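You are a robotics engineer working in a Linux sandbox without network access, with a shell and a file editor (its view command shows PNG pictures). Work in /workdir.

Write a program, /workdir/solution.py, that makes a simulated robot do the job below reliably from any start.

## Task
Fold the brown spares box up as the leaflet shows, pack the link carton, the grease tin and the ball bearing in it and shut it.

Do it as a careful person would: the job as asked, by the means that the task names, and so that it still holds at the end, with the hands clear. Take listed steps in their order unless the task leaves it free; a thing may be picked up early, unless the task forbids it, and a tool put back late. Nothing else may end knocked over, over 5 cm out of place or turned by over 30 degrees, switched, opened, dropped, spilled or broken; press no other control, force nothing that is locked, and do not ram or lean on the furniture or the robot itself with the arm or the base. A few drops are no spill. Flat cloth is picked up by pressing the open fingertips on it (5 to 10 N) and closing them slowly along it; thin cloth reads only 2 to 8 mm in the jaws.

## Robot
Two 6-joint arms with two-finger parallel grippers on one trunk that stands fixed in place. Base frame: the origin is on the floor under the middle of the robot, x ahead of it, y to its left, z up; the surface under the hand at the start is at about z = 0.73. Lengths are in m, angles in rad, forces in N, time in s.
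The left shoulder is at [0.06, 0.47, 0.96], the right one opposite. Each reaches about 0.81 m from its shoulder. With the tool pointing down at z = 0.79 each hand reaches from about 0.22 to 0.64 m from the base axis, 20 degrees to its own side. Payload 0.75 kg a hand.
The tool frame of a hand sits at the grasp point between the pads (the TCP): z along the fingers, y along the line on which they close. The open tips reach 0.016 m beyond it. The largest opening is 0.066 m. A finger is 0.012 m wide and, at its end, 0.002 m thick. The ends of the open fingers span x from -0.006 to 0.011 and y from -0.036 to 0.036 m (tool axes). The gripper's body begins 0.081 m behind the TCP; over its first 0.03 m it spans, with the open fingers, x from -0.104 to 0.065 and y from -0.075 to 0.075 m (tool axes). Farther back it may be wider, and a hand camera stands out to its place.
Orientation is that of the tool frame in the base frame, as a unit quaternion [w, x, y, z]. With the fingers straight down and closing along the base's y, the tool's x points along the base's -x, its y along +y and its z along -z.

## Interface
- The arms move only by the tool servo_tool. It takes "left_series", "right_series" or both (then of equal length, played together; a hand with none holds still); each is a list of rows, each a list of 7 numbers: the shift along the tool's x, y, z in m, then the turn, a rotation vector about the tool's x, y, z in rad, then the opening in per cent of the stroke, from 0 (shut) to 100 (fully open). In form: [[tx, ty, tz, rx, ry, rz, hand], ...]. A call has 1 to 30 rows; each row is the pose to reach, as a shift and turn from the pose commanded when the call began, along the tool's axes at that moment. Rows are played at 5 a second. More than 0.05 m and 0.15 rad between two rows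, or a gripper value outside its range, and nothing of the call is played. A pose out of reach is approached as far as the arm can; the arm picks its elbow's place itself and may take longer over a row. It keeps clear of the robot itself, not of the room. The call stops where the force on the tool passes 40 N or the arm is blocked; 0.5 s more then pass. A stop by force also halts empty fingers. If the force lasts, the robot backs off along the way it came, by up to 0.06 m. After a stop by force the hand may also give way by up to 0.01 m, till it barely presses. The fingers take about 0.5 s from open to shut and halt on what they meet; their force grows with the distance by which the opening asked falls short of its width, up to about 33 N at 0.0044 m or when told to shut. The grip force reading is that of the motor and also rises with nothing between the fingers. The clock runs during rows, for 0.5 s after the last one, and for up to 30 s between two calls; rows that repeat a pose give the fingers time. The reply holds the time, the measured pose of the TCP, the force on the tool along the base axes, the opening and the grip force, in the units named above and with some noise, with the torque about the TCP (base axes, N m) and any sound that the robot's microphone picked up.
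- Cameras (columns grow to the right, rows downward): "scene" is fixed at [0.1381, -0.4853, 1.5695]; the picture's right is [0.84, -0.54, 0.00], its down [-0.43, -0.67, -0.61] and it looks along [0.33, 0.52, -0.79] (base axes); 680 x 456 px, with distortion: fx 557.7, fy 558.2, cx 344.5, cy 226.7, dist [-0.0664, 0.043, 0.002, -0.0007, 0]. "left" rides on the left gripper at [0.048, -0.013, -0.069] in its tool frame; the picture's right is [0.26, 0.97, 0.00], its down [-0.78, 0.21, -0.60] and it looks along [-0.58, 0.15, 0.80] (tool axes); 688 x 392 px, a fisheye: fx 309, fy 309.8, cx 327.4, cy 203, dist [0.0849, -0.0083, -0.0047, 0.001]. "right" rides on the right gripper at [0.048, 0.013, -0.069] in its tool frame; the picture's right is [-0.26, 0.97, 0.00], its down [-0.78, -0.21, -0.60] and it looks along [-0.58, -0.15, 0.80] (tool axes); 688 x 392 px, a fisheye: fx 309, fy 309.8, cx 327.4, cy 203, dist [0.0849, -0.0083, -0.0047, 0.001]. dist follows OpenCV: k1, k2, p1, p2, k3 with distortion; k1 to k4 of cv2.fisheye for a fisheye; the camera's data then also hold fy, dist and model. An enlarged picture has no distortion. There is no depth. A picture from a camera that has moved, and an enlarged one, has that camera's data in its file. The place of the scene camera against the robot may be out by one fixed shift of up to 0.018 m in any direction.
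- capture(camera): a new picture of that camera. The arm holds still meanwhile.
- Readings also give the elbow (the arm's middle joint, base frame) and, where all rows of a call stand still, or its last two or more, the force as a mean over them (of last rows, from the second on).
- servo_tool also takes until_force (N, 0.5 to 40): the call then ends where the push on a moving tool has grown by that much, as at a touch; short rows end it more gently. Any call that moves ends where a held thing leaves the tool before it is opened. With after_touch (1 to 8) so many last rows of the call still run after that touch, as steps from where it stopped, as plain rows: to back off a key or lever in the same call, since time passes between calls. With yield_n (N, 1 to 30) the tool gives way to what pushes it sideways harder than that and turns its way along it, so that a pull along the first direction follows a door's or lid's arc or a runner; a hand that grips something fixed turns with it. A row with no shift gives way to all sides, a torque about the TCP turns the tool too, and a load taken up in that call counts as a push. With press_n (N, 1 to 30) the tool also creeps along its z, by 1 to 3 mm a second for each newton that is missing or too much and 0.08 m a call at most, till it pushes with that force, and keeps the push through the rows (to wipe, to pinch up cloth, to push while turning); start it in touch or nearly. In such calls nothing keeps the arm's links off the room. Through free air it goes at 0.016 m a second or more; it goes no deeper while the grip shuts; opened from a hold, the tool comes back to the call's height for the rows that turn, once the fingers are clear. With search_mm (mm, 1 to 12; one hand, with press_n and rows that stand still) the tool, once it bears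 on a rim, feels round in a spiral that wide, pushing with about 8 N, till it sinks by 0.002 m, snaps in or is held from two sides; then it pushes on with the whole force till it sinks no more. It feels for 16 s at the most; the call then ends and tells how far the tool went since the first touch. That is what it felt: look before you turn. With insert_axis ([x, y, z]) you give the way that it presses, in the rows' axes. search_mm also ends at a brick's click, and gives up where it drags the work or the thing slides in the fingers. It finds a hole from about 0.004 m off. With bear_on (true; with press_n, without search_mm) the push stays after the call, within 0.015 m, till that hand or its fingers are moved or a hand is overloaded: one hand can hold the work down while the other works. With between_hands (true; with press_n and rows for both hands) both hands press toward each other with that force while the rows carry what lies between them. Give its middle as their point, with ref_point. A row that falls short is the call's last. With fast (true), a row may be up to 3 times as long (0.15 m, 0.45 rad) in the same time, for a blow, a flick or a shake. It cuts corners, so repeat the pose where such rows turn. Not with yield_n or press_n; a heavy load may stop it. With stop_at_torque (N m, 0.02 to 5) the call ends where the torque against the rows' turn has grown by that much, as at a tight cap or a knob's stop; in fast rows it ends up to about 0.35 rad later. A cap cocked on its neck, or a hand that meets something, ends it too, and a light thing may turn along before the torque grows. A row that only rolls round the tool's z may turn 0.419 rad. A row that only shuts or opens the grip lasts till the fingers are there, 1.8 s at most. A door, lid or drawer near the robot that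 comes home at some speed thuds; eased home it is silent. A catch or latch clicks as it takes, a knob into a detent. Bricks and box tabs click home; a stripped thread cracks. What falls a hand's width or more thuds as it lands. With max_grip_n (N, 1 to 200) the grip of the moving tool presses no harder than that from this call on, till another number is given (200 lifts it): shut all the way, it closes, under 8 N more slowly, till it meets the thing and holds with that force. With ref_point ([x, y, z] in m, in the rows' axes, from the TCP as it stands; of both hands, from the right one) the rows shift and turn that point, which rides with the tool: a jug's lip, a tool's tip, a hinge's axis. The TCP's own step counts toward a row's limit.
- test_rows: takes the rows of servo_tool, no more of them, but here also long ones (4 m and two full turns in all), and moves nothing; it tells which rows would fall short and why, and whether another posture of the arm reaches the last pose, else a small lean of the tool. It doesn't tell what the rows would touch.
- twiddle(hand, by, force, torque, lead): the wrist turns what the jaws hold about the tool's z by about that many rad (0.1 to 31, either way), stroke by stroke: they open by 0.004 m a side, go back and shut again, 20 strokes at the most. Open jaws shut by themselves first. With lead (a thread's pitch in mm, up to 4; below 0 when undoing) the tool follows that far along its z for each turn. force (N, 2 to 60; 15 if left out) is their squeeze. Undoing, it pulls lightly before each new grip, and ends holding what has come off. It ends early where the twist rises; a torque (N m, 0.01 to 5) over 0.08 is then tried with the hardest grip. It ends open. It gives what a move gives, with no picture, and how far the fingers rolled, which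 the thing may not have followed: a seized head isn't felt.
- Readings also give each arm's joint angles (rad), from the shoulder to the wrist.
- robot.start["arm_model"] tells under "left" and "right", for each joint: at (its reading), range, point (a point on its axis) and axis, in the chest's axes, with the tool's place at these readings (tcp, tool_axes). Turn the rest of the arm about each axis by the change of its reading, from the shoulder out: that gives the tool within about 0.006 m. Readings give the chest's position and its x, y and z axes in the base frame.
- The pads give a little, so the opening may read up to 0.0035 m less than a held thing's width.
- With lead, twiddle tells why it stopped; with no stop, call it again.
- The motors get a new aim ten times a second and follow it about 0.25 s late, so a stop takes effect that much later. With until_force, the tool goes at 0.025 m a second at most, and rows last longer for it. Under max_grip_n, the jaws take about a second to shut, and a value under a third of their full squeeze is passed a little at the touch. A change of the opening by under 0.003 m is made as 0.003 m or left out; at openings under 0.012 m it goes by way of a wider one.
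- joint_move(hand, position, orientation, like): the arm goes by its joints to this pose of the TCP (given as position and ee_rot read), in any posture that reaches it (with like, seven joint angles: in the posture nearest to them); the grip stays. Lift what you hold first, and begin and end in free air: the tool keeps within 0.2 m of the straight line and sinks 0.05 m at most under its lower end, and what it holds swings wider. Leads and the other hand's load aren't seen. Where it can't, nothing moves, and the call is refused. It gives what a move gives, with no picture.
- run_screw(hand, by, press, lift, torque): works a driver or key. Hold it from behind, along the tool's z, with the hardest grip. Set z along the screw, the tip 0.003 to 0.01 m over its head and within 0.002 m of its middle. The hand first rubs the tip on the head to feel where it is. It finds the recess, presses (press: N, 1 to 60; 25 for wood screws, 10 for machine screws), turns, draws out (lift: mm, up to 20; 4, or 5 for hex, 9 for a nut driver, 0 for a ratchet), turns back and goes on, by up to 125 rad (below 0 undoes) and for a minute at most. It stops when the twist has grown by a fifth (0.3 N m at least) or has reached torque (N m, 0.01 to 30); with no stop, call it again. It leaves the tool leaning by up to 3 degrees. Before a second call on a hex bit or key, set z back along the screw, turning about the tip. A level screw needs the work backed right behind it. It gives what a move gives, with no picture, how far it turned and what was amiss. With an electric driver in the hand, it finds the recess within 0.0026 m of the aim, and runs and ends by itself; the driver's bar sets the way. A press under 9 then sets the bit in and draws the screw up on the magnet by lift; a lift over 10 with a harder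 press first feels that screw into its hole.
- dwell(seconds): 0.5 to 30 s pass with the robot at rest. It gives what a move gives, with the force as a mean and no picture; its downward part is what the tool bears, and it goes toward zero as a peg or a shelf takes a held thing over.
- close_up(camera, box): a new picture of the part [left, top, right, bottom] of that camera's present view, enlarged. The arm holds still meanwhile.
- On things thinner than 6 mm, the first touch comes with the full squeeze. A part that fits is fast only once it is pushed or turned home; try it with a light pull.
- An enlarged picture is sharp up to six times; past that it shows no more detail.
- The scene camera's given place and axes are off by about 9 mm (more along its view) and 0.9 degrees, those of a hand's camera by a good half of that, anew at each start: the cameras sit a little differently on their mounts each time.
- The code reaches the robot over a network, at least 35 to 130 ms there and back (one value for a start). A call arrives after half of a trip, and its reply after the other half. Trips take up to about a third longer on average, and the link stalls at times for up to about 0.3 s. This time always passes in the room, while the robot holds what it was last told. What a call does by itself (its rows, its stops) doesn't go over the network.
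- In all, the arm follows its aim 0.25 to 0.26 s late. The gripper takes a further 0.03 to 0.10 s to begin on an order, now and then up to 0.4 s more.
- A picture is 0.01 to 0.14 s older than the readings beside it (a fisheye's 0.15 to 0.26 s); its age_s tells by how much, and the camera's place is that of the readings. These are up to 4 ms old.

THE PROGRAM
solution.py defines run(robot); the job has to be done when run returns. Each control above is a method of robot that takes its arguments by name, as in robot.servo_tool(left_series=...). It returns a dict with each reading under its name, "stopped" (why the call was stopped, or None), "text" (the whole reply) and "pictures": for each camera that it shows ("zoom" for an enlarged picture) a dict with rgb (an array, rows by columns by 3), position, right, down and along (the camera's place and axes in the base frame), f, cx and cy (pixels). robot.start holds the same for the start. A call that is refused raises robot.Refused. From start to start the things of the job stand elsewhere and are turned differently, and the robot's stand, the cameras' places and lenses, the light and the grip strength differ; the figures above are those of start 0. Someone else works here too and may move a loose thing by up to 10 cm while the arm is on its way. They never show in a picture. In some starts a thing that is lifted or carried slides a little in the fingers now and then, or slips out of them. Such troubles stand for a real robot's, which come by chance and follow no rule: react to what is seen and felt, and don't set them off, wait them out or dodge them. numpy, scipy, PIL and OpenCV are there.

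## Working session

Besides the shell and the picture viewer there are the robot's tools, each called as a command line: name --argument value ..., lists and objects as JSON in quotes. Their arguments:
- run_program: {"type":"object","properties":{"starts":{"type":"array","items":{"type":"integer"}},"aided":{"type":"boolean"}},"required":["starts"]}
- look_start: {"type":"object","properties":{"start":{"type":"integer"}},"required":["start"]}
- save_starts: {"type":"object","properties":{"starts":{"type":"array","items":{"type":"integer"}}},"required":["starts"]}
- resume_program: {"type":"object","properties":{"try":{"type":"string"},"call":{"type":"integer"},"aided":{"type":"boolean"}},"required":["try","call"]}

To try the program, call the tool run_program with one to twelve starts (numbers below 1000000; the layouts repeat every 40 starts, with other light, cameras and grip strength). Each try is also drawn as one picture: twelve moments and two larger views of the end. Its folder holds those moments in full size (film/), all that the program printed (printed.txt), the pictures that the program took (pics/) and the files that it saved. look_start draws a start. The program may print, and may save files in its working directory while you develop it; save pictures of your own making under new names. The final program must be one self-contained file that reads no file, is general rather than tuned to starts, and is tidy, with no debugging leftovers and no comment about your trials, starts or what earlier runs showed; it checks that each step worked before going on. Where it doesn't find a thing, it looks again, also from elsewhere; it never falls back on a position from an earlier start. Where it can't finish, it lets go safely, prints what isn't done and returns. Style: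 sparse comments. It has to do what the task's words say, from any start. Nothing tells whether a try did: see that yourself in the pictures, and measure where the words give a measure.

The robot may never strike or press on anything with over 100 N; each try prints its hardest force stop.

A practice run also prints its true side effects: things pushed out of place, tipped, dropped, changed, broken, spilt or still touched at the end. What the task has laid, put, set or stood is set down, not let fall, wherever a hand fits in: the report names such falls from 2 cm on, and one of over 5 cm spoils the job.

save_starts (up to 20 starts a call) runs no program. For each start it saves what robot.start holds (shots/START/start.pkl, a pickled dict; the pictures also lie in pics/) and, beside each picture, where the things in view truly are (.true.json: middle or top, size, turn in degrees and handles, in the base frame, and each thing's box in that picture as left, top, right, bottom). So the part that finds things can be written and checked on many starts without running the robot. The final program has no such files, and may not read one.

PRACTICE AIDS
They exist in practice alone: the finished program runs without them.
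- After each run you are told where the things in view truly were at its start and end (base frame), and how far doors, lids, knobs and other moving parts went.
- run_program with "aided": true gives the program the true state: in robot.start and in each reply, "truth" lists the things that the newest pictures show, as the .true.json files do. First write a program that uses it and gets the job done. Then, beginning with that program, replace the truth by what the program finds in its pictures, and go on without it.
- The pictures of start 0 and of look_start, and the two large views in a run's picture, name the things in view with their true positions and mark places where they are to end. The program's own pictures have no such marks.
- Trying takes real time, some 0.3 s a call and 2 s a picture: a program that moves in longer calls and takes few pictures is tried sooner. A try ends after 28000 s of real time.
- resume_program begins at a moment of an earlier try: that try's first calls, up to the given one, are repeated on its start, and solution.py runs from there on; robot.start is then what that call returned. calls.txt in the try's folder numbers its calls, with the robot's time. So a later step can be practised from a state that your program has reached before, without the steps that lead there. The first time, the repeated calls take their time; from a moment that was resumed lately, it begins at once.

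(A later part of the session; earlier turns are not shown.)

```bash
cd /workdir && ls && wc -l dev/*.py && cat dev/core.py dev/model.py
```

```text
__pycache__
an.py
dev
fit_finger.py
fit_outline.py
mk.sh
mont.py
pics
runs
shots
solution.py
start0
t1.py
t2.py
  118 dev/calib.py
  112 dev/core.py
   20 dev/e1.py
   18 dev/e2.py
   24 dev/e3.py
   35 dev/e4.py
    7 dev/e5.py
   19 dev/e6.py
   42 dev/kin.py
   57 dev/lab.py
   72 dev/model.py
  128 dev/rig.py
  102 dev/rig0.py
   63 dev/rig1.py
  196 dev/vision.py
 1013 total
import numpy as np
import cv2
from scipy.spatial.transform import Rotation as Rot

UP = np.array([0.0, 0.0, 1.0])
TIP = 0.016


def unit(v):
    v = np.asarray(v, float)
    return v / np.linalg.norm(v)


def frame(R=None, p=(0, 0, 0)):
    T = np.eye(4)
    if R is not None:
        T[:3, :3] = R
    T[:3, 3] = p
    return T


def rot(axis, deg):
    return Rot.from_rotvec(unit(axis) * np.radians(deg)).as_matrix()


def inv(T):
    return frame(T[:3, :3].T, -T[:3, :3].T @ T[:3, 3])


def apply(T, pts):
    return np.asarray(pts, float) @ T[:3, :3].T + T[:3, 3]


def rotvec(R):
    return Rot.from_matrix(R).as_rotvec()


def axes(z, y):
    """Tool axes with the fingers along z, closing as nearly as possible along y."""
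    z = unit(z)
    y = unit(np.asarray(y, float) - z * np.dot(y, z))
    return np.column_stack([np.cross(y, z), y, z])


def blend(A, B, s):
    R = A[:3, :3] @ Rot.from_rotvec(s * rotvec(A[:3, :3].T @ B[:3, :3])).as_matrix()
    return frame(R, (1 - s) * A[:3, 3] + s * B[:3, 3])


def planar(x, y, yaw, z=0.73):
    return frame(rot(UP, yaw), (x, y, z))


def read_pose(reply, hand):
    w, x, y, z = reply[hand + '_ee_rot']
    return frame(Rot.from_quat([x, y, z, w]).as_matrix(), reply[hand + '_position'])


class Camera:
    def __init__(self, pic):
        self.rgb = pic['rgb']
        R = np.column_stack([pic['right'], pic['down'], pic['along']]).astype(float)
        self.T = frame(Rot.from_matrix(R).as_matrix(), pic['position'])
        self.f = np.array([pic['f'], pic.get('fy', pic['f'])], float)
        self.c = np.array([pic['cx'], pic['cy']], float)
        self.model = pic.get('model')
        self.dist = np.array(pic.get('dist', []), float)

    def pixels(self, P):
        """Pixels of points given in the camera's axes."""
        P = np.asarray(P, float)
        x, y, z = P[..., 0], P[..., 1], P[..., 2]
        k = self.dist
        if self.model == 'fisheye':
            r = np.maximum(np.hypot(x, y), 1e-9)
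            t = np.minimum(np.arctan2(r, z), 1.55)
            s = t * (1 + t**2 * (k[0] + t**2 * (k[1] + t**2 * (k[2] + t**2 * k[3])))) / r
            u, v = x * s, y * s
        else:
            z = np.maximum(z, 1e-3)
            u, v = x / z, y / z
            if len(k):
                r2 = np.minimum(u * u + v * v, 2.0)
                s = 1 + r2 * (k[0] + r2 * (k[1] + r2 * k[4]))
                u, v = (u * s + 2 * k[2] * u * v + k[3] * (r2 + 2 * u * u),
                        v * s + k[2] * (r2 + 2 * v * v) + 2 * k[3] * u * v)
        return np.stack([u, v], -1) * self.f + self.c

    def project(self, P):
        return self.pixels(apply(inv(self.T), P))

    def rays(self, px):
        """Unit rays in the base frame through these pixels."""
        px = np.asarray(px, float).reshape(-1, 2)
        n = (px - self.c) / self.f
        if self.model == 'fisheye':
            k = self.dist
            r = np.maximum(np.linalg.norm(n, axis=1), 1e-9)
            t = r.copy()
            for _ in range(12):
                t = r / (1 + t**2 * (k[0] + t**2 * (k[1] + t**2 * (k[2] + t**2 * k[3]))))
            d = np.column_stack([n * (np.sin(t) / r)[:, None], np.cos(t)])
        else:
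            if len(self.dist):
                n = cv2.undistortPoints(n[:, None], np.eye(3), self.dist)[:, 0]
            d = np.column_stack([n, np.ones(len(n))])
            d /= np.linalg.norm(d, axis=1)[:, None]
        return d @ self.T[:3, :3].T

    def on_plane(self, px, z):
        d = self.rays(px)
        return self.T[:3, 3] + d * ((z - self.T[2, 3]) / np.minimum(d[:, 2], -1e-6))[:, None]
TABLE = 0.73
CARD = 3.0


def card_panels():
    """Panels of the blank in mm: parent, hinge point, hinge axis, outline, and which of its edges are cut."""
    P = {
        'base': (None, (0, 0), (1, 0), [(-81.5, -86.6), (81.5, -86.6), (81.5, 86.6), (-81.5, 86.6)], []),
        'front': ('base', (0, -86.6), (-1, 0), [(-82, -136.6), (82, -136.6), (82, -86.6), (-82, -86.6)], [1, 3]),
        'top': ('front', (0, -136.6), (-1, 0), [(-78.5, -143.3), (78.5, -143.3), (78.5, -136.6), (-78.5, -136.6)], []),
        'inner': ('top', (0, -143.3), (-1, 0),
                  [(-75.7, -190), (-62, -190), (-60, -192.9), (-29, -192.9), (-27, -190), (27, -190), (29, -192.9),
                   (60, -192.9), (62, -190), (75.7, -190), (78.3, -143.3), (-78.3, -143.3)], [2, 4, 6, 9, 11]),
        'back': ('base', (0, 86.6), (1, 0), [(-81.5, 86.6), (81.5, 86.6), (81.5, 136.7), (-81.5, 136.7)], [1, 3]),
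        'lid': ('back', (0, 136.7), (1, 0), [(-77, 136.7), (77, 136.7), (77, 300), (-77, 300)], []),
        'flap': ('lid', (0, 300), (1, 0), [(-71.5, 300), (71.5, 300), (60.3, 340), (-60.3, 340)], [1, 2, 3]),
    }
    half = {
        'side': ('base', (81.5, 0), (0, -1), [(81.5, -83.2), (131.6, -83.2), (131.6, 83.2), (81.5, 83.2)], [1]),
        'fear': ('side', (0, -83.2), (-1, 0), [(83.5, -141.8), (119.5, -141.8), (129.6, -121), (129.6, -83.2), (83.5, -83.2)], [0, 1, 2]),
        'bear': ('side', (0, 83.2), (1, 0), [(84.5, 83.2), (129.5, 83.2), (129.5, 120.7), (119.5, 141.1), (84.5, 141.1)], [1, 2, 3]),
        'wing': ('lid', (77, 0), (0, -1), [(77, 142.6), (89.9, 147.5), (101.7, 159.6), (109.9, 172.2), (118.6, 189.4),
                                           (118.6, 276), (77, 292.3)], [0, 1, 2, 3, 4, 5]),
    }
    for name, (parent, at, axis, outline, cut) in half.items():
        for s in '+-':
            k = 1 if s == '+' else -1
            P[name + s] = (parent + s if parent in half else parent, (k * at[0], at[1]), (axis[0], k * axis[1]),
                           [(k * x, y) for x, y in outline], cut)
    return P


PANELS = card_panels()
SLOTS = [[(k * 26.3, -81.2), (k * 63, -81.2), (k * 63, -76.4), (k * 26.3, -76.4)] for k in (1, -1)]


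def panel_frames(angles):
    """For each panel, the transform from its place in the flat blank to the box frame (m)."""
    F = {}
    for name, (parent, at, axis, _, _) in PANELS.items():
        if parent is None:
            F[name] = np.eye(4)
            continue
        a = angles.get(name, 0.0)
        if a:
            p = np.array([*at, CARD / 2]) / 1000
            R = rot([*axis, 0], a)
            F[name] = F[parent] @ frame(R, p - R @ p)
        else:
            F[name] = F[parent]
    return F


def on_panel(name, x, y, angles, z=CARD / 2):
    return apply(panel_frames(angles)[name], np.array([x, y, z]) / 1000)


def edge_samples(spacing=6.0):
    """Points along the cut edges: panel name, place and outward normal in the flat blank."""
    out = []
    loops = [(n, p[3], p[4], 1) for n, p in PANELS.items()] + [('base', s, [0, 1, 2, 3], -1) for s in SLOTS]
    for name, outline, cut, sense in loops:
        V = np.array(outline, float)
        area = np.sum(V[:, 0] * np.roll(V[:, 1], -1) - V[:, 1] * np.roll(V[:, 0], -1))
        for i in cut:
            a, b = V[i], V[(i + 1) % len(V)]
            length = np.linalg.norm(b - a)
            n = np.array([b[1] - a[1], a[0] - b[0]]) / length * np.sign(area) * sense
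            m = max(1, int(round(length / spacing)))
            out += [(name, a + (b - a) * (k + 0.5) / m, n, sense < 0) for k in range(m)]
    return (np.array([o[0] for o in out]), np.array([o[1] for o in out]), np.array([o[2] for o in out]),
            np.array([o[3] for o in out]))
```

```bash
cd /workdir && cat dev/rig.py dev/lab.py dev/e6.py dev/calib.py
```

```text
HANDS = ('left', 'right')
STROKE = 0.066
DOWN = np.array([0.0, 0.0, -1.0])


class Trouble(Exception):
    pass


class Arm:
    """Turns true poses of a hand into the poses that its readings and orders use, and back."""

    def __init__(self, start, hand):
        self.hand = hand
        self.chain = Chain(start, hand)
        self.offset = np.zeros(6)
        self.mount = MOUNT[hand]
        self.bias = np.zeros(3)
        self.read(start)
        self.cmd, self.q_cmd = read_pose(start, hand), self.q
        self.grip = self.gap

    def read(self, reply):
        h = self.hand
        self.q = self.chain.solve(read_pose(reply, h), np.array(reply[h + '_joint angles'])[self.chain.used])[0]
        self.gap = reply[h + '_finger_gap']
        self.force = np.array(reply[h + '_force'])

    def pose(self):
        return self.chain.forward(self.q + self.offset)[0]

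    def aim(self):
        """The true pose that the hand was last sent to."""
        T = self.chain.forward(self.q_cmd + self.offset)[0]
        T[:3, 3] -= self.bias
        return T

    def order(self, T, q):
        q, miss = self.chain.solve(frame(T[:3, :3], T[:3, 3] + self.bias), q + self.offset)
        if miss > 0.004:
            raise Trouble(f'the {self.hand} hand cannot reach {T[:3, 3].round(3)}')
        return self.chain.forward(q - self.offset)[0], q - self.offset


class Rig:
    def __init__(self, robot):
        self.robot = robot
        self.arms = {h: Arm(robot.start, h) for h in HANDS}
        self.scene = Camera(robot.start['pictures']['scene'])
        self.scene_pose = self.scene.T
        self.reply = robot.start

    def take(self, reply):
        self.reply = reply
        for arm in self.arms.values():
            arm.read(reply)

    def play(self, paths, step=0.03, turn=0.12, hold=0, **options):
        """Moves the hands through lists of (true pose, opening in m) of equal length."""
        rows = {h: [(self.arms[h].aim(), self.arms[h].grip)] for h in paths}
        for goals in zip(*paths.values()):
            n = 1
            for h, (B, _) in zip(paths, goals):
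                A = rows[h][-1][0]
                n = max(n, np.linalg.norm(A[:3, 3] - B[:3, 3]) / step, np.linalg.norm(rotvec(A[:3, :3].T @ B[:3, :3])) / turn)
            n = int(np.ceil(n - 0.02))
            for h, (B, gap) in zip(paths, goals):
                A, was = rows[h][-1]
                gap = was if gap is None else gap
                rows[h] += [(blend(A, B, k / n), was + (gap - was) * k / n) for k in range(1, n + 1)]
        orders = {}
        for h in paths:
            q, orders[h] = self.arms[h].q_cmd, []
            for T, gap in rows[h][1:]:
                C, q = self.arms[h].order(T, q)
                orders[h].append((C, q, gap))
            orders[h] += orders[h][-1:] * hold
        for first in range(0, len(orders[h]), 30):
            series = {}
            for h in paths:
                steps = [(inv(self.arms[h].cmd) @ C, gap) for C, _, gap in orders[h][first:first + 30]]
                series[h + '_series'] = [[*D[:3, 3].tolist(), *rotvec(D[:3, :3]).tolist(), float(np.clip(100 * gap / STROKE, 0, 100))]
                                         for D, gap in steps]
            reply = self.robot.servo_tool(**series, **options)
            for h in paths:
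                arm = self.arms[h]
                arm.cmd, arm.q_cmd, arm.grip = orders[h][first:first + 30][-1]
            self.take(reply)
            if reply['stopped']:
                for h in paths:
                    arm = self.arms[h]
                    arm.cmd, arm.q_cmd = read_pose(reply, h), arm.q
                raise Trouble(reply['stopped'])

    def move(self, hand, *goals, gap=None, **options):
        self.play({hand: [g if isinstance(g, tuple) else (g, gap) for g in goals]}, **options)

    def settle(self, hand, T, gap=None, tolerance=0.0012, tries=3, **options):
        """Goes to a pose in free air and takes out the arm's lag and sag."""
        arm = self.arms[hand]
        self.move(hand, T, gap=gap, **options)
        for _ in range(tries):
            miss = T[:3, 3] - arm.pose()[:3, 3]
            if np.linalg.norm(miss) < tolerance:
                break
            arm.bias = np.clip(arm.bias + 0.8 * miss, -0.012, 0.012)
            self.move(hand, T)

    def hand_picture(self, hand):
        cam = Camera(self.robot.capture(camera=hand)['pictures'][hand])
        arm = self.arms[hand]
        cam.T = arm.pose() @ arm.mount
        return cam

    def scene_picture(self, centre=None, width=None):
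        """The scene camera's picture, or the part of it that shows this width round a point."""
        if centre is None:
            cam = Camera(self.robot.capture(camera='scene')['pictures']['scene'])
        else:
            rows, cols = self.scene.rgb.shape[:2]
            u, v = self.scene.pixels(apply(inv(self.scene_pose), centre))
            w = min(width * self.scene.f[0] / np.linalg.norm(self.scene_pose[:3, 3] - centre), cols) / 2
            h = w * rows / cols
            u, v = np.clip(u, w, cols - w), np.clip(v, h, rows - h)
            box = [int(u - w), int(v - h), int(u + w), int(v + h)]
            cam = Camera(self.robot.close_up(camera='scene', box=box)['pictures']['zoom'])
        cam.T = self.scene_pose
        return cam
import pickle, time, os
SHORT = lambda n: n.replace('brown spares box ', '').replace('left', 'L').replace('right', 'R').replace(' ', '')
np.set_printoptions(suppress=True, linewidth=200)

class Spy:
    """Development wrapper: counts calls and keeps the truth."""
    def __init__(self, robot):
        self._r, self.start, self.n, self.truth, self.log, self.seen = robot, robot.start, 0, {}, [], []
        self.Refused = robot.Refused
        self._note(robot.start, 'start', {})
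    def _note(self, r, name, kw):
        if r.get('truth'):
            self.seen = r['truth']
            for t in r['truth']: self.truth[t['name']] = t
        self.log.append((self.n, name, kw, {k: v for k, v in r.items() if k != 'pictures'}))
    def __getattr__(self, name):
        def call(**kw):
            r = getattr(self._r, name)(**kw); self.n += 1; self._note(r, name, kw)
            for line in r['text'].split('\n'):
                if 'sound' in line.lower() or 'heard' in line.lower(): print('  SOUND', self.n, line[:150])
            return r
        return call

class Lab(Rig):
    def checkpoint(self, name):
        d = {k: v for k, v in self.__dict__.items() if k not in ('robot', 'reply', 'arms', 'scene')}
        d['_arms'] = {h: {k: (v.__dict__ if k in ('chain', 'lens') else v) for k, v in a.__dict__.items()} for h, a in self.arms.items()}
        d['_scene'], d['_n'], d['_truth'] = self.scene.__dict__, self.robot.n, self.robot.truth
        pickle.dump(d, open(f'ck_{name}.pkl', 'wb')); print('checkpoint', name, 'call', self.robot.n)
    @classmethod
    def restore(cls, robot, path):
        d = pickle.load(open(path, 'rb')); g = cls.__new__(cls)
        def mk(c, dd):
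            o = c.__new__(c); o.__dict__.update(dd); return o
        g.__dict__.update({k: v for k, v in d.items() if k[0] != '_'})
        g.robot, g.reply, g.scene = Spy(robot), robot.start, mk(Camera, d['_scene'])
        g.robot.n = d['_n']; g.robot.truth = {**d['_truth'], **g.robot.truth}
        g.arms = {h: mk(Arm, {k: mk(Chain, v) if k == 'chain' else mk(Camera, v) if k == 'lens' else v for k, v in a.items()}) for h, a in d['_arms'].items()}
        if not hasattr(g, 'gauge'): g.gauge = g.box @ inv(g.true_box())
        return g
    def dump(self):
        pickle.dump(self.robot.log, open('log.pkl', 'wb'))
    def true_box(self):
        b = self.robot.truth['brown spares box']
        return getattr(self, 'gauge', np.eye(4)) @ planar(b['centre'][0], b['centre'][1], b['yaw'])
    def tool(self, p, z, y, k=0, gap=0.0):
        R = axes(z, y)
        return self.box @ frame(R, np.array(p, float) / 1000 - R @ [0.0033, k * gap / 2, TIP])
    def tip(self, h, k=0):
        a = self.arms[h]
        return (apply(inv(self.box) @ a.pose(), [0.0033, k * a.gap / 2, TIP]) * 1000).round(1)
    def state(self, tag, h=None, k=0, size=0.4, at=(0, -40, 30)):
        self.scene_picture(apply(self.box, np.array(at) / 1000), size)
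        b = inv(self.box) @ self.true_box()
        ang = ' '.join(f"{SHORT(t['name'])}={t['now']:.0f}" for t in self.robot.seen if 'now' in t and abs(t['now']) > 0.5)
        print(tag, '' if h is None else f"tip {self.tip(h, k)} F {self.arms[h].force} gap {self.arms[h].gap * 1000:.0f}", '|', ang,
              '| box', (b[:2, 3] * 1000).round(0), round(yaw_of(b)), round(self.robot.truth['brown spares box']['centre'][2] * 1000 - 731), self.robot.truth['brown spares box']['tilt'])
def run(robot):
    g = Lab.restore(robot, '/workdir/runs/009_start12/ck_cal.pkl')
    zl, yl = [0.2, -0.4, -1], [1, 0.5, 0]
    g.move('left', g.tool([0, 20, 100], zl, yl))
    g.settle('left', g.tool([0, 20, 15], zl, yl))
    for z in (5, -4):
        g.move('left', g.tool([0, 20, z], zl, yl), hold=2); print(z, g.tip('left'), g.arms['left'].force)
    a = np.radians(50)
    zr, yr = [0, np.sin(a), -np.cos(a)], [0, np.cos(a), np.sin(a)]
    P = lambda y, z: g.tool([-45, y, z], zr, yr, -1, 0.066)
    g.move('right', P(-200, 100))
    g.settle('right', P(-200, 12))
    for z in (4, 1, -2):
        g.move('right', P(-200, z), hold=2); print(z, g.tip('right', -1), g.arms['right'].force)
    g.checkpoint('a')
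    for y, z in ((-192, -2), (-186, -2), (-180, -2), (-178, 6), (-172, 14), (-160, 22)):
        g.move('right', P(y, z), step=0.003, hold=1)
        g.state(f'{y},{z}', 'right', -1, 0.3, (0, -140, 20))
    g.move('right', P(-220, 40)); g.state('end')
PARK = {h: frame(axes(DOWN, [0, 1, 0]), [0.27, 0.52 * k, 1.0]) for h, k in zip(HANDS, (1, -1))}


def yaw_of(T):
    return np.degrees(np.arctan2(T[1, 0], T[0, 0]))


def view_poses(arm, box, count):
    """Reachable poses in free air that show the hand camera much of the blank, with the wrist's angles well spread."""
    rng = np.random.default_rng(0)
    cam = arm.lens
    hidden = finger_shadow(cam, arm.mount, STROKE).astype(np.float32)
    outline = apply(box, np.column_stack([EDGES[1] / 1000, np.zeros(len(EDGES[1]))]))
    body = [[x, y, z] for x in (-0.105, 0.065) for y in (-0.075, 0.075) for z in (-0.08, -0.13)] + [[0, 0, -0.24]]
    found = []
    for _ in range(4000):
        roll = rng.uniform(-1.6, 1.6)
        R = axes([rng.uniform(-0.5, 0.8), rng.uniform(-0.9, 0.9), -1], [np.sin(roll), np.cos(roll), 0])
        T = frame(R, [rng.uniform(0.25, 0.5), box[1, 3] + rng.uniform(-0.22, 0.3), rng.uniform(0.82, 0.92)])
        P = apply(T, body)
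        if (P[:, 0].min() < 0.2 and P[:, 2].min() < 0.88) or P[:, 0].max() > 0.55:
            continue
        if np.linalg.norm(apply(T, [0, 0, -0.2]) - arm.chain.shoulder) > 0.58:
            continue
        uv = cam.pixels(apply(inv(T @ arm.mount), outline))
        if np.sum(in_picture(cam, uv, 25) & (sample(hidden, uv[None])[0] < 0.5)) < 140:
            continue
        q, miss = arm.chain.solve(T, arm.q)
        if miss < 1e-3 and q[4] > 0.55 and abs(q[3]) < 1.0 and abs(q[5]) < 2.3:
            found.append((T, q))
            if len(found) == 50:
                break
    if len(found) < count:
        raise Trouble(f'the {arm.hand} hand finds no good views of the blank')
    Q = np.array([q for _, q in found]) * [2, 1.5, 1, 1.2, 1, 0.6]
    chosen = [int(np.argmin(np.linalg.norm(Q - Q.mean(0), axis=1)))]
    while len(chosen) < count:
        chosen.append(int(np.argmax(np.linalg.norm(Q[:, None] - Q[chosen], axis=2).min(1))))
    return [found[i][0] for i in chosen[:1] + sorted(chosen[1:], key=lambda i: Q[i, 5])]


def solve_calibration(rig, views, mounts, box):
    """Joint offsets, camera mounts and the blank's place that explain all views of it."""
    views = [v for v in views if v['points'] >= 60]

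    def unpack(x):
        parts = {h: (x[3 + 12 * i:9 + 12 * i], mounts[h] @ nudge(x[9 + 12 * i:15 + 12 * i])) for i, h in enumerate(HANDS)}
        return box @ planar(x[0], x[1], np.degrees(x[2]), 0), parts

    def residual(x):
        B, parts = unpack(x)
        out = []
        for v in views:
            offset, mount = parts[v['hand']]
            D = inv(v['T']) @ inv(rig.arms[v['hand']].chain.forward(v['q'] + offset)[0] @ mount) @ B
            out.append(v['weight'] @ np.r_[D[:3, 3], cv2.Rodrigues(D[:3, :3])[0][:, 0]])
        return np.concatenate(out)

    prior = np.r_[0.03, 0.03, 0.05, ([0.025, 0.02, 0.02, 0.05, 0.05, 0.05] + [0.001] * 3 + [0.005] * 3) * 2]
    x = np.zeros(27)
    for scale in (12, 4, 2):
        x, _ = gauss_newton(residual, x, prior, scale, 2)
    B, parts = unpack(x)
    for h, (offset, mount) in parts.items():
        rig.arms[h].offset, rig.arms[h].mount = offset, mount
    for v, r in zip(views, residual(x).reshape(-1, 6)):
        v['miss'] = np.linalg.norm(r)
    return B


def fit_view(rig, view, box, search):
    arm, cam = rig.arms[view['hand']], view['cam']
    cam.T = arm.chain.forward(view['q'] + arm.offset)[0] @ arm.mount
    hidden = finger_shadow(cam, arm.mount, STROKE)
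    if search:
        place, _ = search_blank(cam, box[:2, 3], 0.07, yaw_of(box) + np.arange(-8, 9, 2))
        T, cov, n = fit_flat(cam, inv(cam.T) @ planar(*place), hidden)
    else:
        T, cov, n = fit_flat(cam, inv(cam.T) @ box, hidden, (5, 3, 2))
    if n >= view.get('points', 0) * 0.9:
        view.update(T=T, points=n, miss=np.inf)
        if n:
            view['weight'] = np.linalg.cholesky(np.linalg.inv(2 * cov + np.diag([3e-4] * 3 + [1e-3] * 3) ** 2)).T


def calibrate(rig):
    """Finds the blank and learns from it where the hands and the cameras truly are."""
    rig.play({h: [(PARK[h], STROKE)] for h in HANDS}, step=0.045)
    cam = rig.scene_picture()
    place, score = search_blank(cam, (0.42, 0.1), 0.25, range(-40, 41, 2))
    if score < 0.3:
        raise Trouble('the blank is not in view')
    box = planar(*place)
    views, mounts = [], dict(MOUNT)
    for h in HANDS:
        arm = rig.arms[h]
        arm.lens = Camera(rig.robot.start['pictures'][h])
        fits = []
        for T in view_poses(arm, box, 8):
            rig.move(h, T, step=0.045, turn=0.14, hold=1)
            view = dict(hand=h, cam=rig.hand_picture(h), q=arm.q)
            if not fits or max(f[1] for f in fits) < 0.97:
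                fits.append(fit_mount(view['cam'], h, arm.gap))
                arm.mount = mounts[h] = max(fits, key=lambda f: f[1])[0]
            fit_view(rig, view, box, True)
            views.append(view)
        rig.move(h, PARK[h], step=0.045, turn=0.14)
    for _ in range(2):
        box = solve_calibration(rig, views, mounts, box)
        for view in views:
            fit_view(rig, view, box, False)
    box = solve_calibration(rig, views, mounts, box)
    cam = rig.scene_picture(apply(box, [0, 0.07, 0]), 0.7)
    place, _ = search_blank(cam, box[:2, 3], 0.08, yaw_of(box) + np.arange(-4, 5, 2))
    T, _, n = fit_flat(cam, inv(cam.T) @ planar(*place), prior=(0.02, 0.02))
    rig.scene_pose = box @ inv(T)
    rig.views = [(v['hand'][0], v['points'], round(v['miss'], 1)) for v in views] + [n]
    return box
```

```bash
cd /workdir && cat dev/vision.py dev/kin.py mont.py; ls runs runs/010_start12 runs/010_start12/pics
```

```text
MOUNT = {h: frame(Rot.from_matrix([[0.2565 * k, -0.7755, -0.5769], [0.9665, 0.2059 * k, 0.1529 * k],
                                   [0.0, -0.5968, 0.8024]]).as_matrix(), (0.0477, -0.0126 * k, -0.0697))
         for h, k in (('left', 1), ('right', -1))}
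EDGES = edge_samples()


def chroma(rgb):
    im = cv2.blur(rgb, (3, 3)).astype(np.float32) + 2
    return np.log(im[..., 0] / im[..., 1]), np.log(im[..., 2] / im[..., 1]), im.mean(2)


def card_mask(rgb):
    """Pixels of the card's colour, and of the table's."""
    a, b, v = chroma(rgb)
    seed = (a > 0.1) & (a < 0.45) & (a - b > 0.38) & (a - b < 0.9) & (v > 50)
    if seed.sum() < 50:
        return seed, a < -0.06
    a0, b0, v0 = np.median(a[seed]), np.median(b[seed]), np.median(v[seed])
    card = (np.hypot((a - a0) * 1.3, b - b0) < 0.14) & (v > 0.3 * v0)
    return card, (a < a0 - 0.25) & (b < b0 + 0.3) & (v > 0.25 * v0)


def sample(img, uv):
    uv = uv.astype(np.float32)
    flat = uv.reshape(-1, uv.shape[-2], 2)
    out = cv2.remap(img, flat[..., 0], flat[..., 1], cv2.INTER_LINEAR, borderMode=cv2.BORDER_REPLICATE)
    return out.reshape(uv.shape[:-1] + img.shape[2:])


def in_picture(cam, uv, margin=3):
    h, w = cam.rgb.shape[:2]
    ok = (uv[..., 0] > margin) & (uv[..., 1] > margin) & (uv[..., 0] < w - 1 - margin) & (uv[..., 1] < h - 1 - margin)
    if cam.model == 'fisheye':
        ok &= np.linalg.norm((uv - cam.c) / cam.f, axis=-1) < 1.12
    return ok


def steepest(profiles, steps):
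    """Place and size of the steepest fall of each profile."""
    g = -np.gradient(profiles, axis=1) / (steps[1] - steps[0])
    j = np.clip(g.argmax(1), 1, len(steps) - 2)
    i = np.arange(len(j))
    lo, mid, hi = g[i, j - 1], g[i, j], g[i, j + 1]
    d = np.clip(0.5 * (lo - hi) / np.minimum(lo - 2 * mid + hi, -1e-6), -1, 1)
    return steps[j] + d * (steps[1] - steps[0]), mid * ((j > 1) & (j < len(steps) - 2))


def gauss_newton(residual, x, prior, scale, rounds=4, centre=None):
    """Robust least squares; prior holds the standard deviation of each parameter about centre."""
    x = np.array(x, float)
    prior = np.asarray(prior, float)
    centre = np.zeros(len(x)) if centre is None else centre
    for _ in range(rounds):
        r = residual(x)
        J = np.column_stack([(residual(x + d) - r) / d.sum() for d in np.diag(np.minimum(prior, 0.1) * 1e-3)])
        w = 1 / (1 + (r / scale) ** 2) / scale**2
        H = J.T @ (J * w[:, None]) + np.diag(prior**-2.0)
        x -= np.linalg.solve(H, J.T @ (w * r) + (x - centre) / prior**2)
    return x, np.linalg.inv(H)


def nudge(x):
    return frame(Rot.from_rotvec(x[3:6]).as_matrix(), x[:3])


def fit_mount(cam, hand, gap):
    """The hand camera's pose in the tool frame, from the outline of the fingertips against the card."""
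    A, B, S = [], [], []
    for k in (-1, 1):
        g = gap * 500
        a, b, c = np.array([[8.2, g + 2.1, 16], [8.2, g - 0.15, 16], [-1.5, g - 0.15, 16]])
        for p, q in ((a + 40 * np.array([0.213, 0.394, -1]), a), (b, c), (c, c + 40 * np.array([-0.349, 0.093, -1]))):
            for t in np.linspace(0.15, 0.85, 9):
                A.append((p + (q - p) * t) * [1, k, 1] / 1000)
                B.append((q - p) * [1, k, 1] / 1e5)
                S.append(k)
    A, B, S = np.array(A), np.array(B), np.array(S)
    grey = cv2.GaussianBlur(np.sqrt(cam.rgb.astype(np.float32).mean(2)), (0, 0), 0.7)

    def outline(x):
        E = inv(MOUNT[hand] @ nudge(x))
        u = cam.pixels(apply(E, A))
        t = cam.pixels(apply(E, A + B)) - u
        t /= np.linalg.norm(t, axis=1)[:, None]
        return u, np.column_stack([-t[:, 1], t[:, 0]]) * S[:, None]

    def contrast(x):
        u, n = outline(x)
        v = sample(grey, u[:, None] + np.array([-4.0, 4.0])[None, :, None] * n[:, None])
        return np.clip(v[:, 1] - v[:, 0], -2, 3).sum()

    grid = np.arange(-0.012, 0.0121, 0.0015)
    x = max((np.array([a, b, c, 0, 0, 0]) for a in grid for b in grid for c in grid[::3]), key=contrast)
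    for reach in (8, 5, 3, 3):
        u, n = outline(x)
        steps = np.linspace(-reach, reach, 4 * reach + 1)
        at, size = steepest(-sample(grey, u[:, None] + steps[None, :, None] * n[:, None]) ** 2, steps)
        seen, ok = u + at[:, None] * n, size > 6
        x, _ = gauss_newton(lambda x: ((seen - outline(x)[0]) * n).sum(1) * ok, x, [0.005] * 3 + [0.007] * 3, reach / 6)
    miss = np.abs(((seen - outline(x)[0]) * n).sum(1))
    return MOUNT[hand] @ nudge(x), np.mean(ok & (miss < 0.7))


def search_blank(cam, centre, reach, yaws):
    """Coarse place (x, y, yaw) of the flat blank in a picture, and the share of it that matches."""
    cell = 0.004
    card, table = card_mask(cam.rgb)
    n = int((reach + 0.38) / cell)
    gy, gx = np.meshgrid(np.arange(-n, n + 1) * cell + centre[1], np.arange(-n, n + 1) * cell + centre[0])
    local = apply(inv(cam.T), np.stack([gx, gy, np.full_like(gx, TABLE + 0.003)], -1))
    uv = cam.pixels(local)
    seen = in_picture(cam, uv) & (local[..., 2] > 0.02)
    top = sample(card.astype(np.float32) - table, uv) * seen
    m = int(0.38 / cell)
    best = (-1e9,)
    for yaw in yaws:
        shape = np.zeros((2 * m + 1, 2 * m + 1), np.uint8)
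        for p in PANELS.values():
            q = np.array(p[3]) / 1000 @ rot(UP, yaw)[:2, :2].T / cell + m
            cv2.fillPoly(shape, [np.round(q[:, ::-1] * 8).astype(np.int32)], 1, shift=3)
        ring = cv2.dilate(shape, np.ones((11, 11), np.uint8)) - shape
        score = cv2.matchTemplate(top, shape.astype(np.float32) - ring, cv2.TM_CCORR)
        i, j = np.unravel_index(score.argmax(), score.shape)
        if score[i, j] > best[0]:
            best = (score[i, j], gx[i + m, 0], gy[0, j + m], yaw, score[i, j] / (shape.sum() + ring.sum()))
    return best[1:4], best[4]


def finger_shadow(cam, mount, gap):
    """The pixels of a hand camera that its own fingers hide."""
    mask = np.zeros(cam.rgb.shape[:2], np.uint8)
    for k in (-1, 1):
        V = finger_hull(gap, k)
        t = np.linspace(0, 1, 8)[:, None, None, None]
        P = (V[:, None] * t + V[None] * (1 - t)).reshape(-1, 3)
        uv = cam.pixels(apply(inv(mount), P))
        cv2.fillConvexPoly(mask, cv2.convexHull(uv.astype(np.int32)), 1)
    return cv2.dilate(mask, np.ones((9, 9), np.uint8)) > 0


def finger_hull(gap, k):
    g = gap * 500
    rings = [(16, -1.5, 8.2, -0.2, 2.1), (-38, -23, 23, 4.5, 23), (-52, -31, 33, 6, 25.5), (-62, -31, 33, 6.5, 25.5)]
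    return np.array([(x, k * (g + y), z) for z, x0, x1, y0, y1 in rings for x in (x0, x1) for y in (y0, y1)]) / 1000


def edge_points(angles, eye):
    """The cut edges in the box frame, on the face that is turned to the eye: points, outward normals, tangents."""
    names, xy, nxy, _ = EDGES
    F = panel_frames(angles)
    P, N, D = np.zeros((3, len(names), 3))
    for name, T in F.items():
        k = names == name
        mid = apply(T, np.column_stack([xy[k], np.full(k.sum(), CARD / 2)]) / 1000)
        facing = np.sign((eye - mid) @ T[:3, 2])[:, None]
        P[k] = mid + facing * T[:3, 2] * CARD / 2000
        N[k] = nxy[k] @ T[:3, :2].T
        D[k] = np.cross(N[k], T[:3, 2])
    return P, N, D


def fit_flat(cam, T, hidden=None, reaches=(14, 8, 5, 3, 2), prior=(0.03, 0.1)):
    """Refines T, the flat blank's pose in the camera's axes. Gives the pose, its covariance and the edge points that agree."""
    card, _ = card_mask(cam.rgb)
    card = cv2.blur(card.astype(np.float32), (3, 3))
    red = cv2.GaussianBlur(cam.rgb[..., 0].astype(np.float32), (0, 0), 0.7)
    P, N, D = edge_points({}, inv(T)[:3, 3])
    slot = EDGES[3]
    x = np.zeros(6)
    for reach in reaches:
        Tx = T @ nudge(x)
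        u = cam.pixels(apply(Tx, P))
        t = cam.pixels(apply(Tx, P + D * 1e-4)) - u
        t /= np.linalg.norm(t, axis=1)[:, None]
        n = np.column_stack([-t[:, 1], t[:, 0]])
        scale = ((cam.pixels(apply(Tx, P + N * 1e-3)) - u) * n).sum(1)
        n *= np.sign(scale)[:, None]
        px = np.maximum(np.abs(scale) * reach, 3.0)
        steps = np.linspace(-1, 1, 41)
        uv = u[:, None] + steps[None, :, None] * (n * px[:, None])[:, None]
        inside = sample(card, uv)
        at, size = steepest(inside if reach > 5 else sample(red, uv), steps)
        ok = in_picture(cam, uv).all(1) & (apply(Tx, P)[:, 2] > 0.02) & (inside[:, :3].mean(1) > 0.5) & (size > 0)
        ok &= np.where(slot, reach <= 3, inside[:, -3:].mean(1) < 0.5)
        if hidden is not None:
            ok &= sample(hidden.astype(np.float32), uv).max(1) < 0.5
        if ok.sum() < 12:
            return Tx, None, 0
        seen = (u + n * (at * px)[:, None])[ok]

        def miss(x):
            return ((seen - cam.pixels(apply(T @ nudge(x), P[ok]))) * n[ok]).sum(1)

        x, cov = gauss_newton(miss, x, [prior[0]] * 3 + [prior[1]] * 3, max(0.6, np.median(px[ok]) / 6))
    cam.marks = (seen, np.abs(miss(x)))
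    return T @ nudge(x), cov, int(np.sum(np.abs(miss(x)) < 1.0))
class Chain:
    """One arm's six joints, from the robot's own description."""

    def __init__(self, start, hand):
        m = start['arm_model'][hand]
        self.used = [i for i, a in enumerate(m['axis']) if np.any(a)]
        chest = frame(np.array(start['chest axes'], float).T, start['chest position'])
        self.at = np.array(m['at'])[self.used]
        self.range = np.array(m['range'])[self.used]
        self.point = apply(chest, np.array(m['point'])[self.used])
        self.axis = np.array([unit(chest[:3, :3] @ m['axis'][i]) for i in self.used])
        self.tool = chest @ frame(Rot.from_matrix(np.array(m['tool_axes']).T).as_matrix(), m['tcp'])
        self.shoulder = self.point[1]

    def forward(self, q):
        """Tool pose, and each joint's point and axis."""
        T = np.eye(4)
        points, dirs = np.zeros((2, 6, 3))
        for i in range(6):
            points[i], dirs[i] = T[:3, :3] @ self.point[i] + T[:3, 3], T[:3, :3] @ self.axis[i]
            R = cv2.Rodrigues(self.axis[i] * (q[i] - self.at[i]))[0]
            T = T @ frame(R, self.point[i] - R @ self.point[i])
        return T @ self.tool, points, dirs

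    def jacobian(self, q):
        T, points, dirs = self.forward(q)
        return T, np.vstack([np.cross(dirs, T[:3, 3] - points).T, dirs.T])

    def solve(self, goal, q):
        """Joint angles near q for this pose, and what is missing (m, with 0.2 m a radian)."""
        q = np.array(q, float)
        w = np.array([1, 1, 1, 0.2, 0.2, 0.2])
        for _ in range(40):
            T, J = self.jacobian(q)
            e = np.r_[goal[:3, 3] - T[:3, 3], cv2.Rodrigues(goal[:3, :3] @ T[:3, :3].T)[0][:, 0]] * w
            if np.linalg.norm(e) < 2e-4:
                break
            J = J * w[:, None]
            d = np.linalg.solve(J.T @ J + 1e-4 * np.eye(6), J.T @ e)
            q = np.clip(q + d * min(1, 0.3 / np.abs(d).max()), self.range[:, 0] + 0.03, self.range[:, 1] - 0.03)
            q[2] = max(q[2], 0.25)
        return q, np.linalg.norm(e)
import sys,cv2,numpy as np,glob
def montage(files,cols=3,w=680,out='pics/m.png'):
    ims=[]
    for f in files:
        i=cv2.imread(f) if isinstance(f,str) else f
        i=cv2.resize(i,(w,int(i.shape[0]*w/i.shape[1])),interpolation=cv2.INTER_AREA)
        if isinstance(f,str): cv2.putText(i,f.split('/')[-1][:-4],(4,16),0,0.5,(0,255,255),1)
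        ims.append(i)
    rows=[]
    for r in range(0,len(ims),cols):
        row=ims[r:r+cols]; h=max(i.shape[0] for i in row)
        row=[np.pad(i,((0,h-i.shape[0]),(0,0),(0,0))) for i in row]
        row+= [np.zeros((h,w,3),np.uint8)]*(cols-len(row))
        rows.append(np.hstack(row))
    cv2.imwrite(out,np.vstack(rows))
if __name__=='__main__':
    run=sorted(glob.glob(f'runs/*{sys.argv[1]}_start*'))[-1] if sys.argv[1]!='-' else sorted(glob.glob('runs/*'))[-1]
    fs=sorted(f for f in glob.glob(run+'/pics/*.png') if not f.split('/')[-1].startswith('000'))
    sel=sys.argv[2] if len(sys.argv)>2 else ':'
    cols=int(sys.argv[3]) if len(sys.argv)>3 else 3
    w=int(sys.argv[4]) if len(sys.argv)>4 else 600
    if len(sys.argv)>5: fs=[f for f in fs if sys.argv[5] in f.split('/')[-1]]
    fs=eval(f'fs[{sel}]') if ':' in sel else [fs[int(i)] for i in sel.split(',')]
    montage(fs,cols,w)
runs:
003_start7
004_start7
005_start0
006_start0
007_start0
008_start0
008_start12
009_start12
010_start12

runs/010_start12:
calls.txt
ck_a.pkl
film
film.png
pics
printed.txt
solution.py

runs/010_start12/pics:
046_zoom.json
046_zoom.png
065_zoom.json
065_zoom.png
067_zoom.json
067_zoom.png
069_zoom.json
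069_zoom.png
072_zoom.json
072_zoom.png
074_zoom.json
074_zoom.png
076_zoom.json
076_zoom.png
078_zoom.json
078_zoom.png
```

```bash
cd /workdir && cat runs/010_start12/printed.txt && python3 mont.py 010 1: 3 600; cat shots/12/*scene*.true.json 2>/dev/null | head -c 3000; ls shots/12 shots/12/pics
```

```text
5 [-0.7 19.4  5.7] [-1.1  1.5  4.7]
-4 [ 1.2 16.8  5.7] [-5.2  6.6 15.8]
4 [ -43.6 -199.5    5. ] [ 0.5 -1.   1. ]
1 [ -45.3 -200.1    0.8] [-0.8 -1.7  3.3]
-2 [ -45.2 -200.1    0.7] [-2.4 -5.4  9. ]
checkpoint a call 51
-192,-2 tip [ -44.7 -200.2    0.6] F [ -8.8 -12.2  16. ] gap 65 |  | box [ 3. -5.] 0 0 0
-186,-2 tip [ -37.6 -197.     0.7] F [ -4.  -10.3  12.2] gap 66 |  | box [ 3. -4.] 0 0 0
-180,-2 tip [ -33.1 -194.1    0.8] F [ -4.1 -13.3  14.4] gap 66 |  | box [ 5. -1.] 0 0 0
-178,6 tip [ -33.6 -194.1    0.7] F [ 0.3 -9.1  5.5] gap 66 |  | box [ 5. -1.] 0 0 0
-172,14 tip [ -36.9 -194.     0.5] F [  0.6 -10.1   0.6] gap 66 |  | box [ 5. -1.] 0 0 0
-160,22 tip [ -40.7 -186.9    1.5] F [ -0.5 -11.6  -2.7] gap 66 |  | box [7. 4.] -2 0 0
end  | innerwall=1 walltop=1 frontwall=1 | box [7. 4.] -2 0 0
shots/12:
pics
start.pkl

shots/12/pics:
000_left.json
000_left.png
000_left.true.json
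000_right.json
000_right.png
000_right.true.json
000_scene.json
000_scene.png
000_scene.true.json
```

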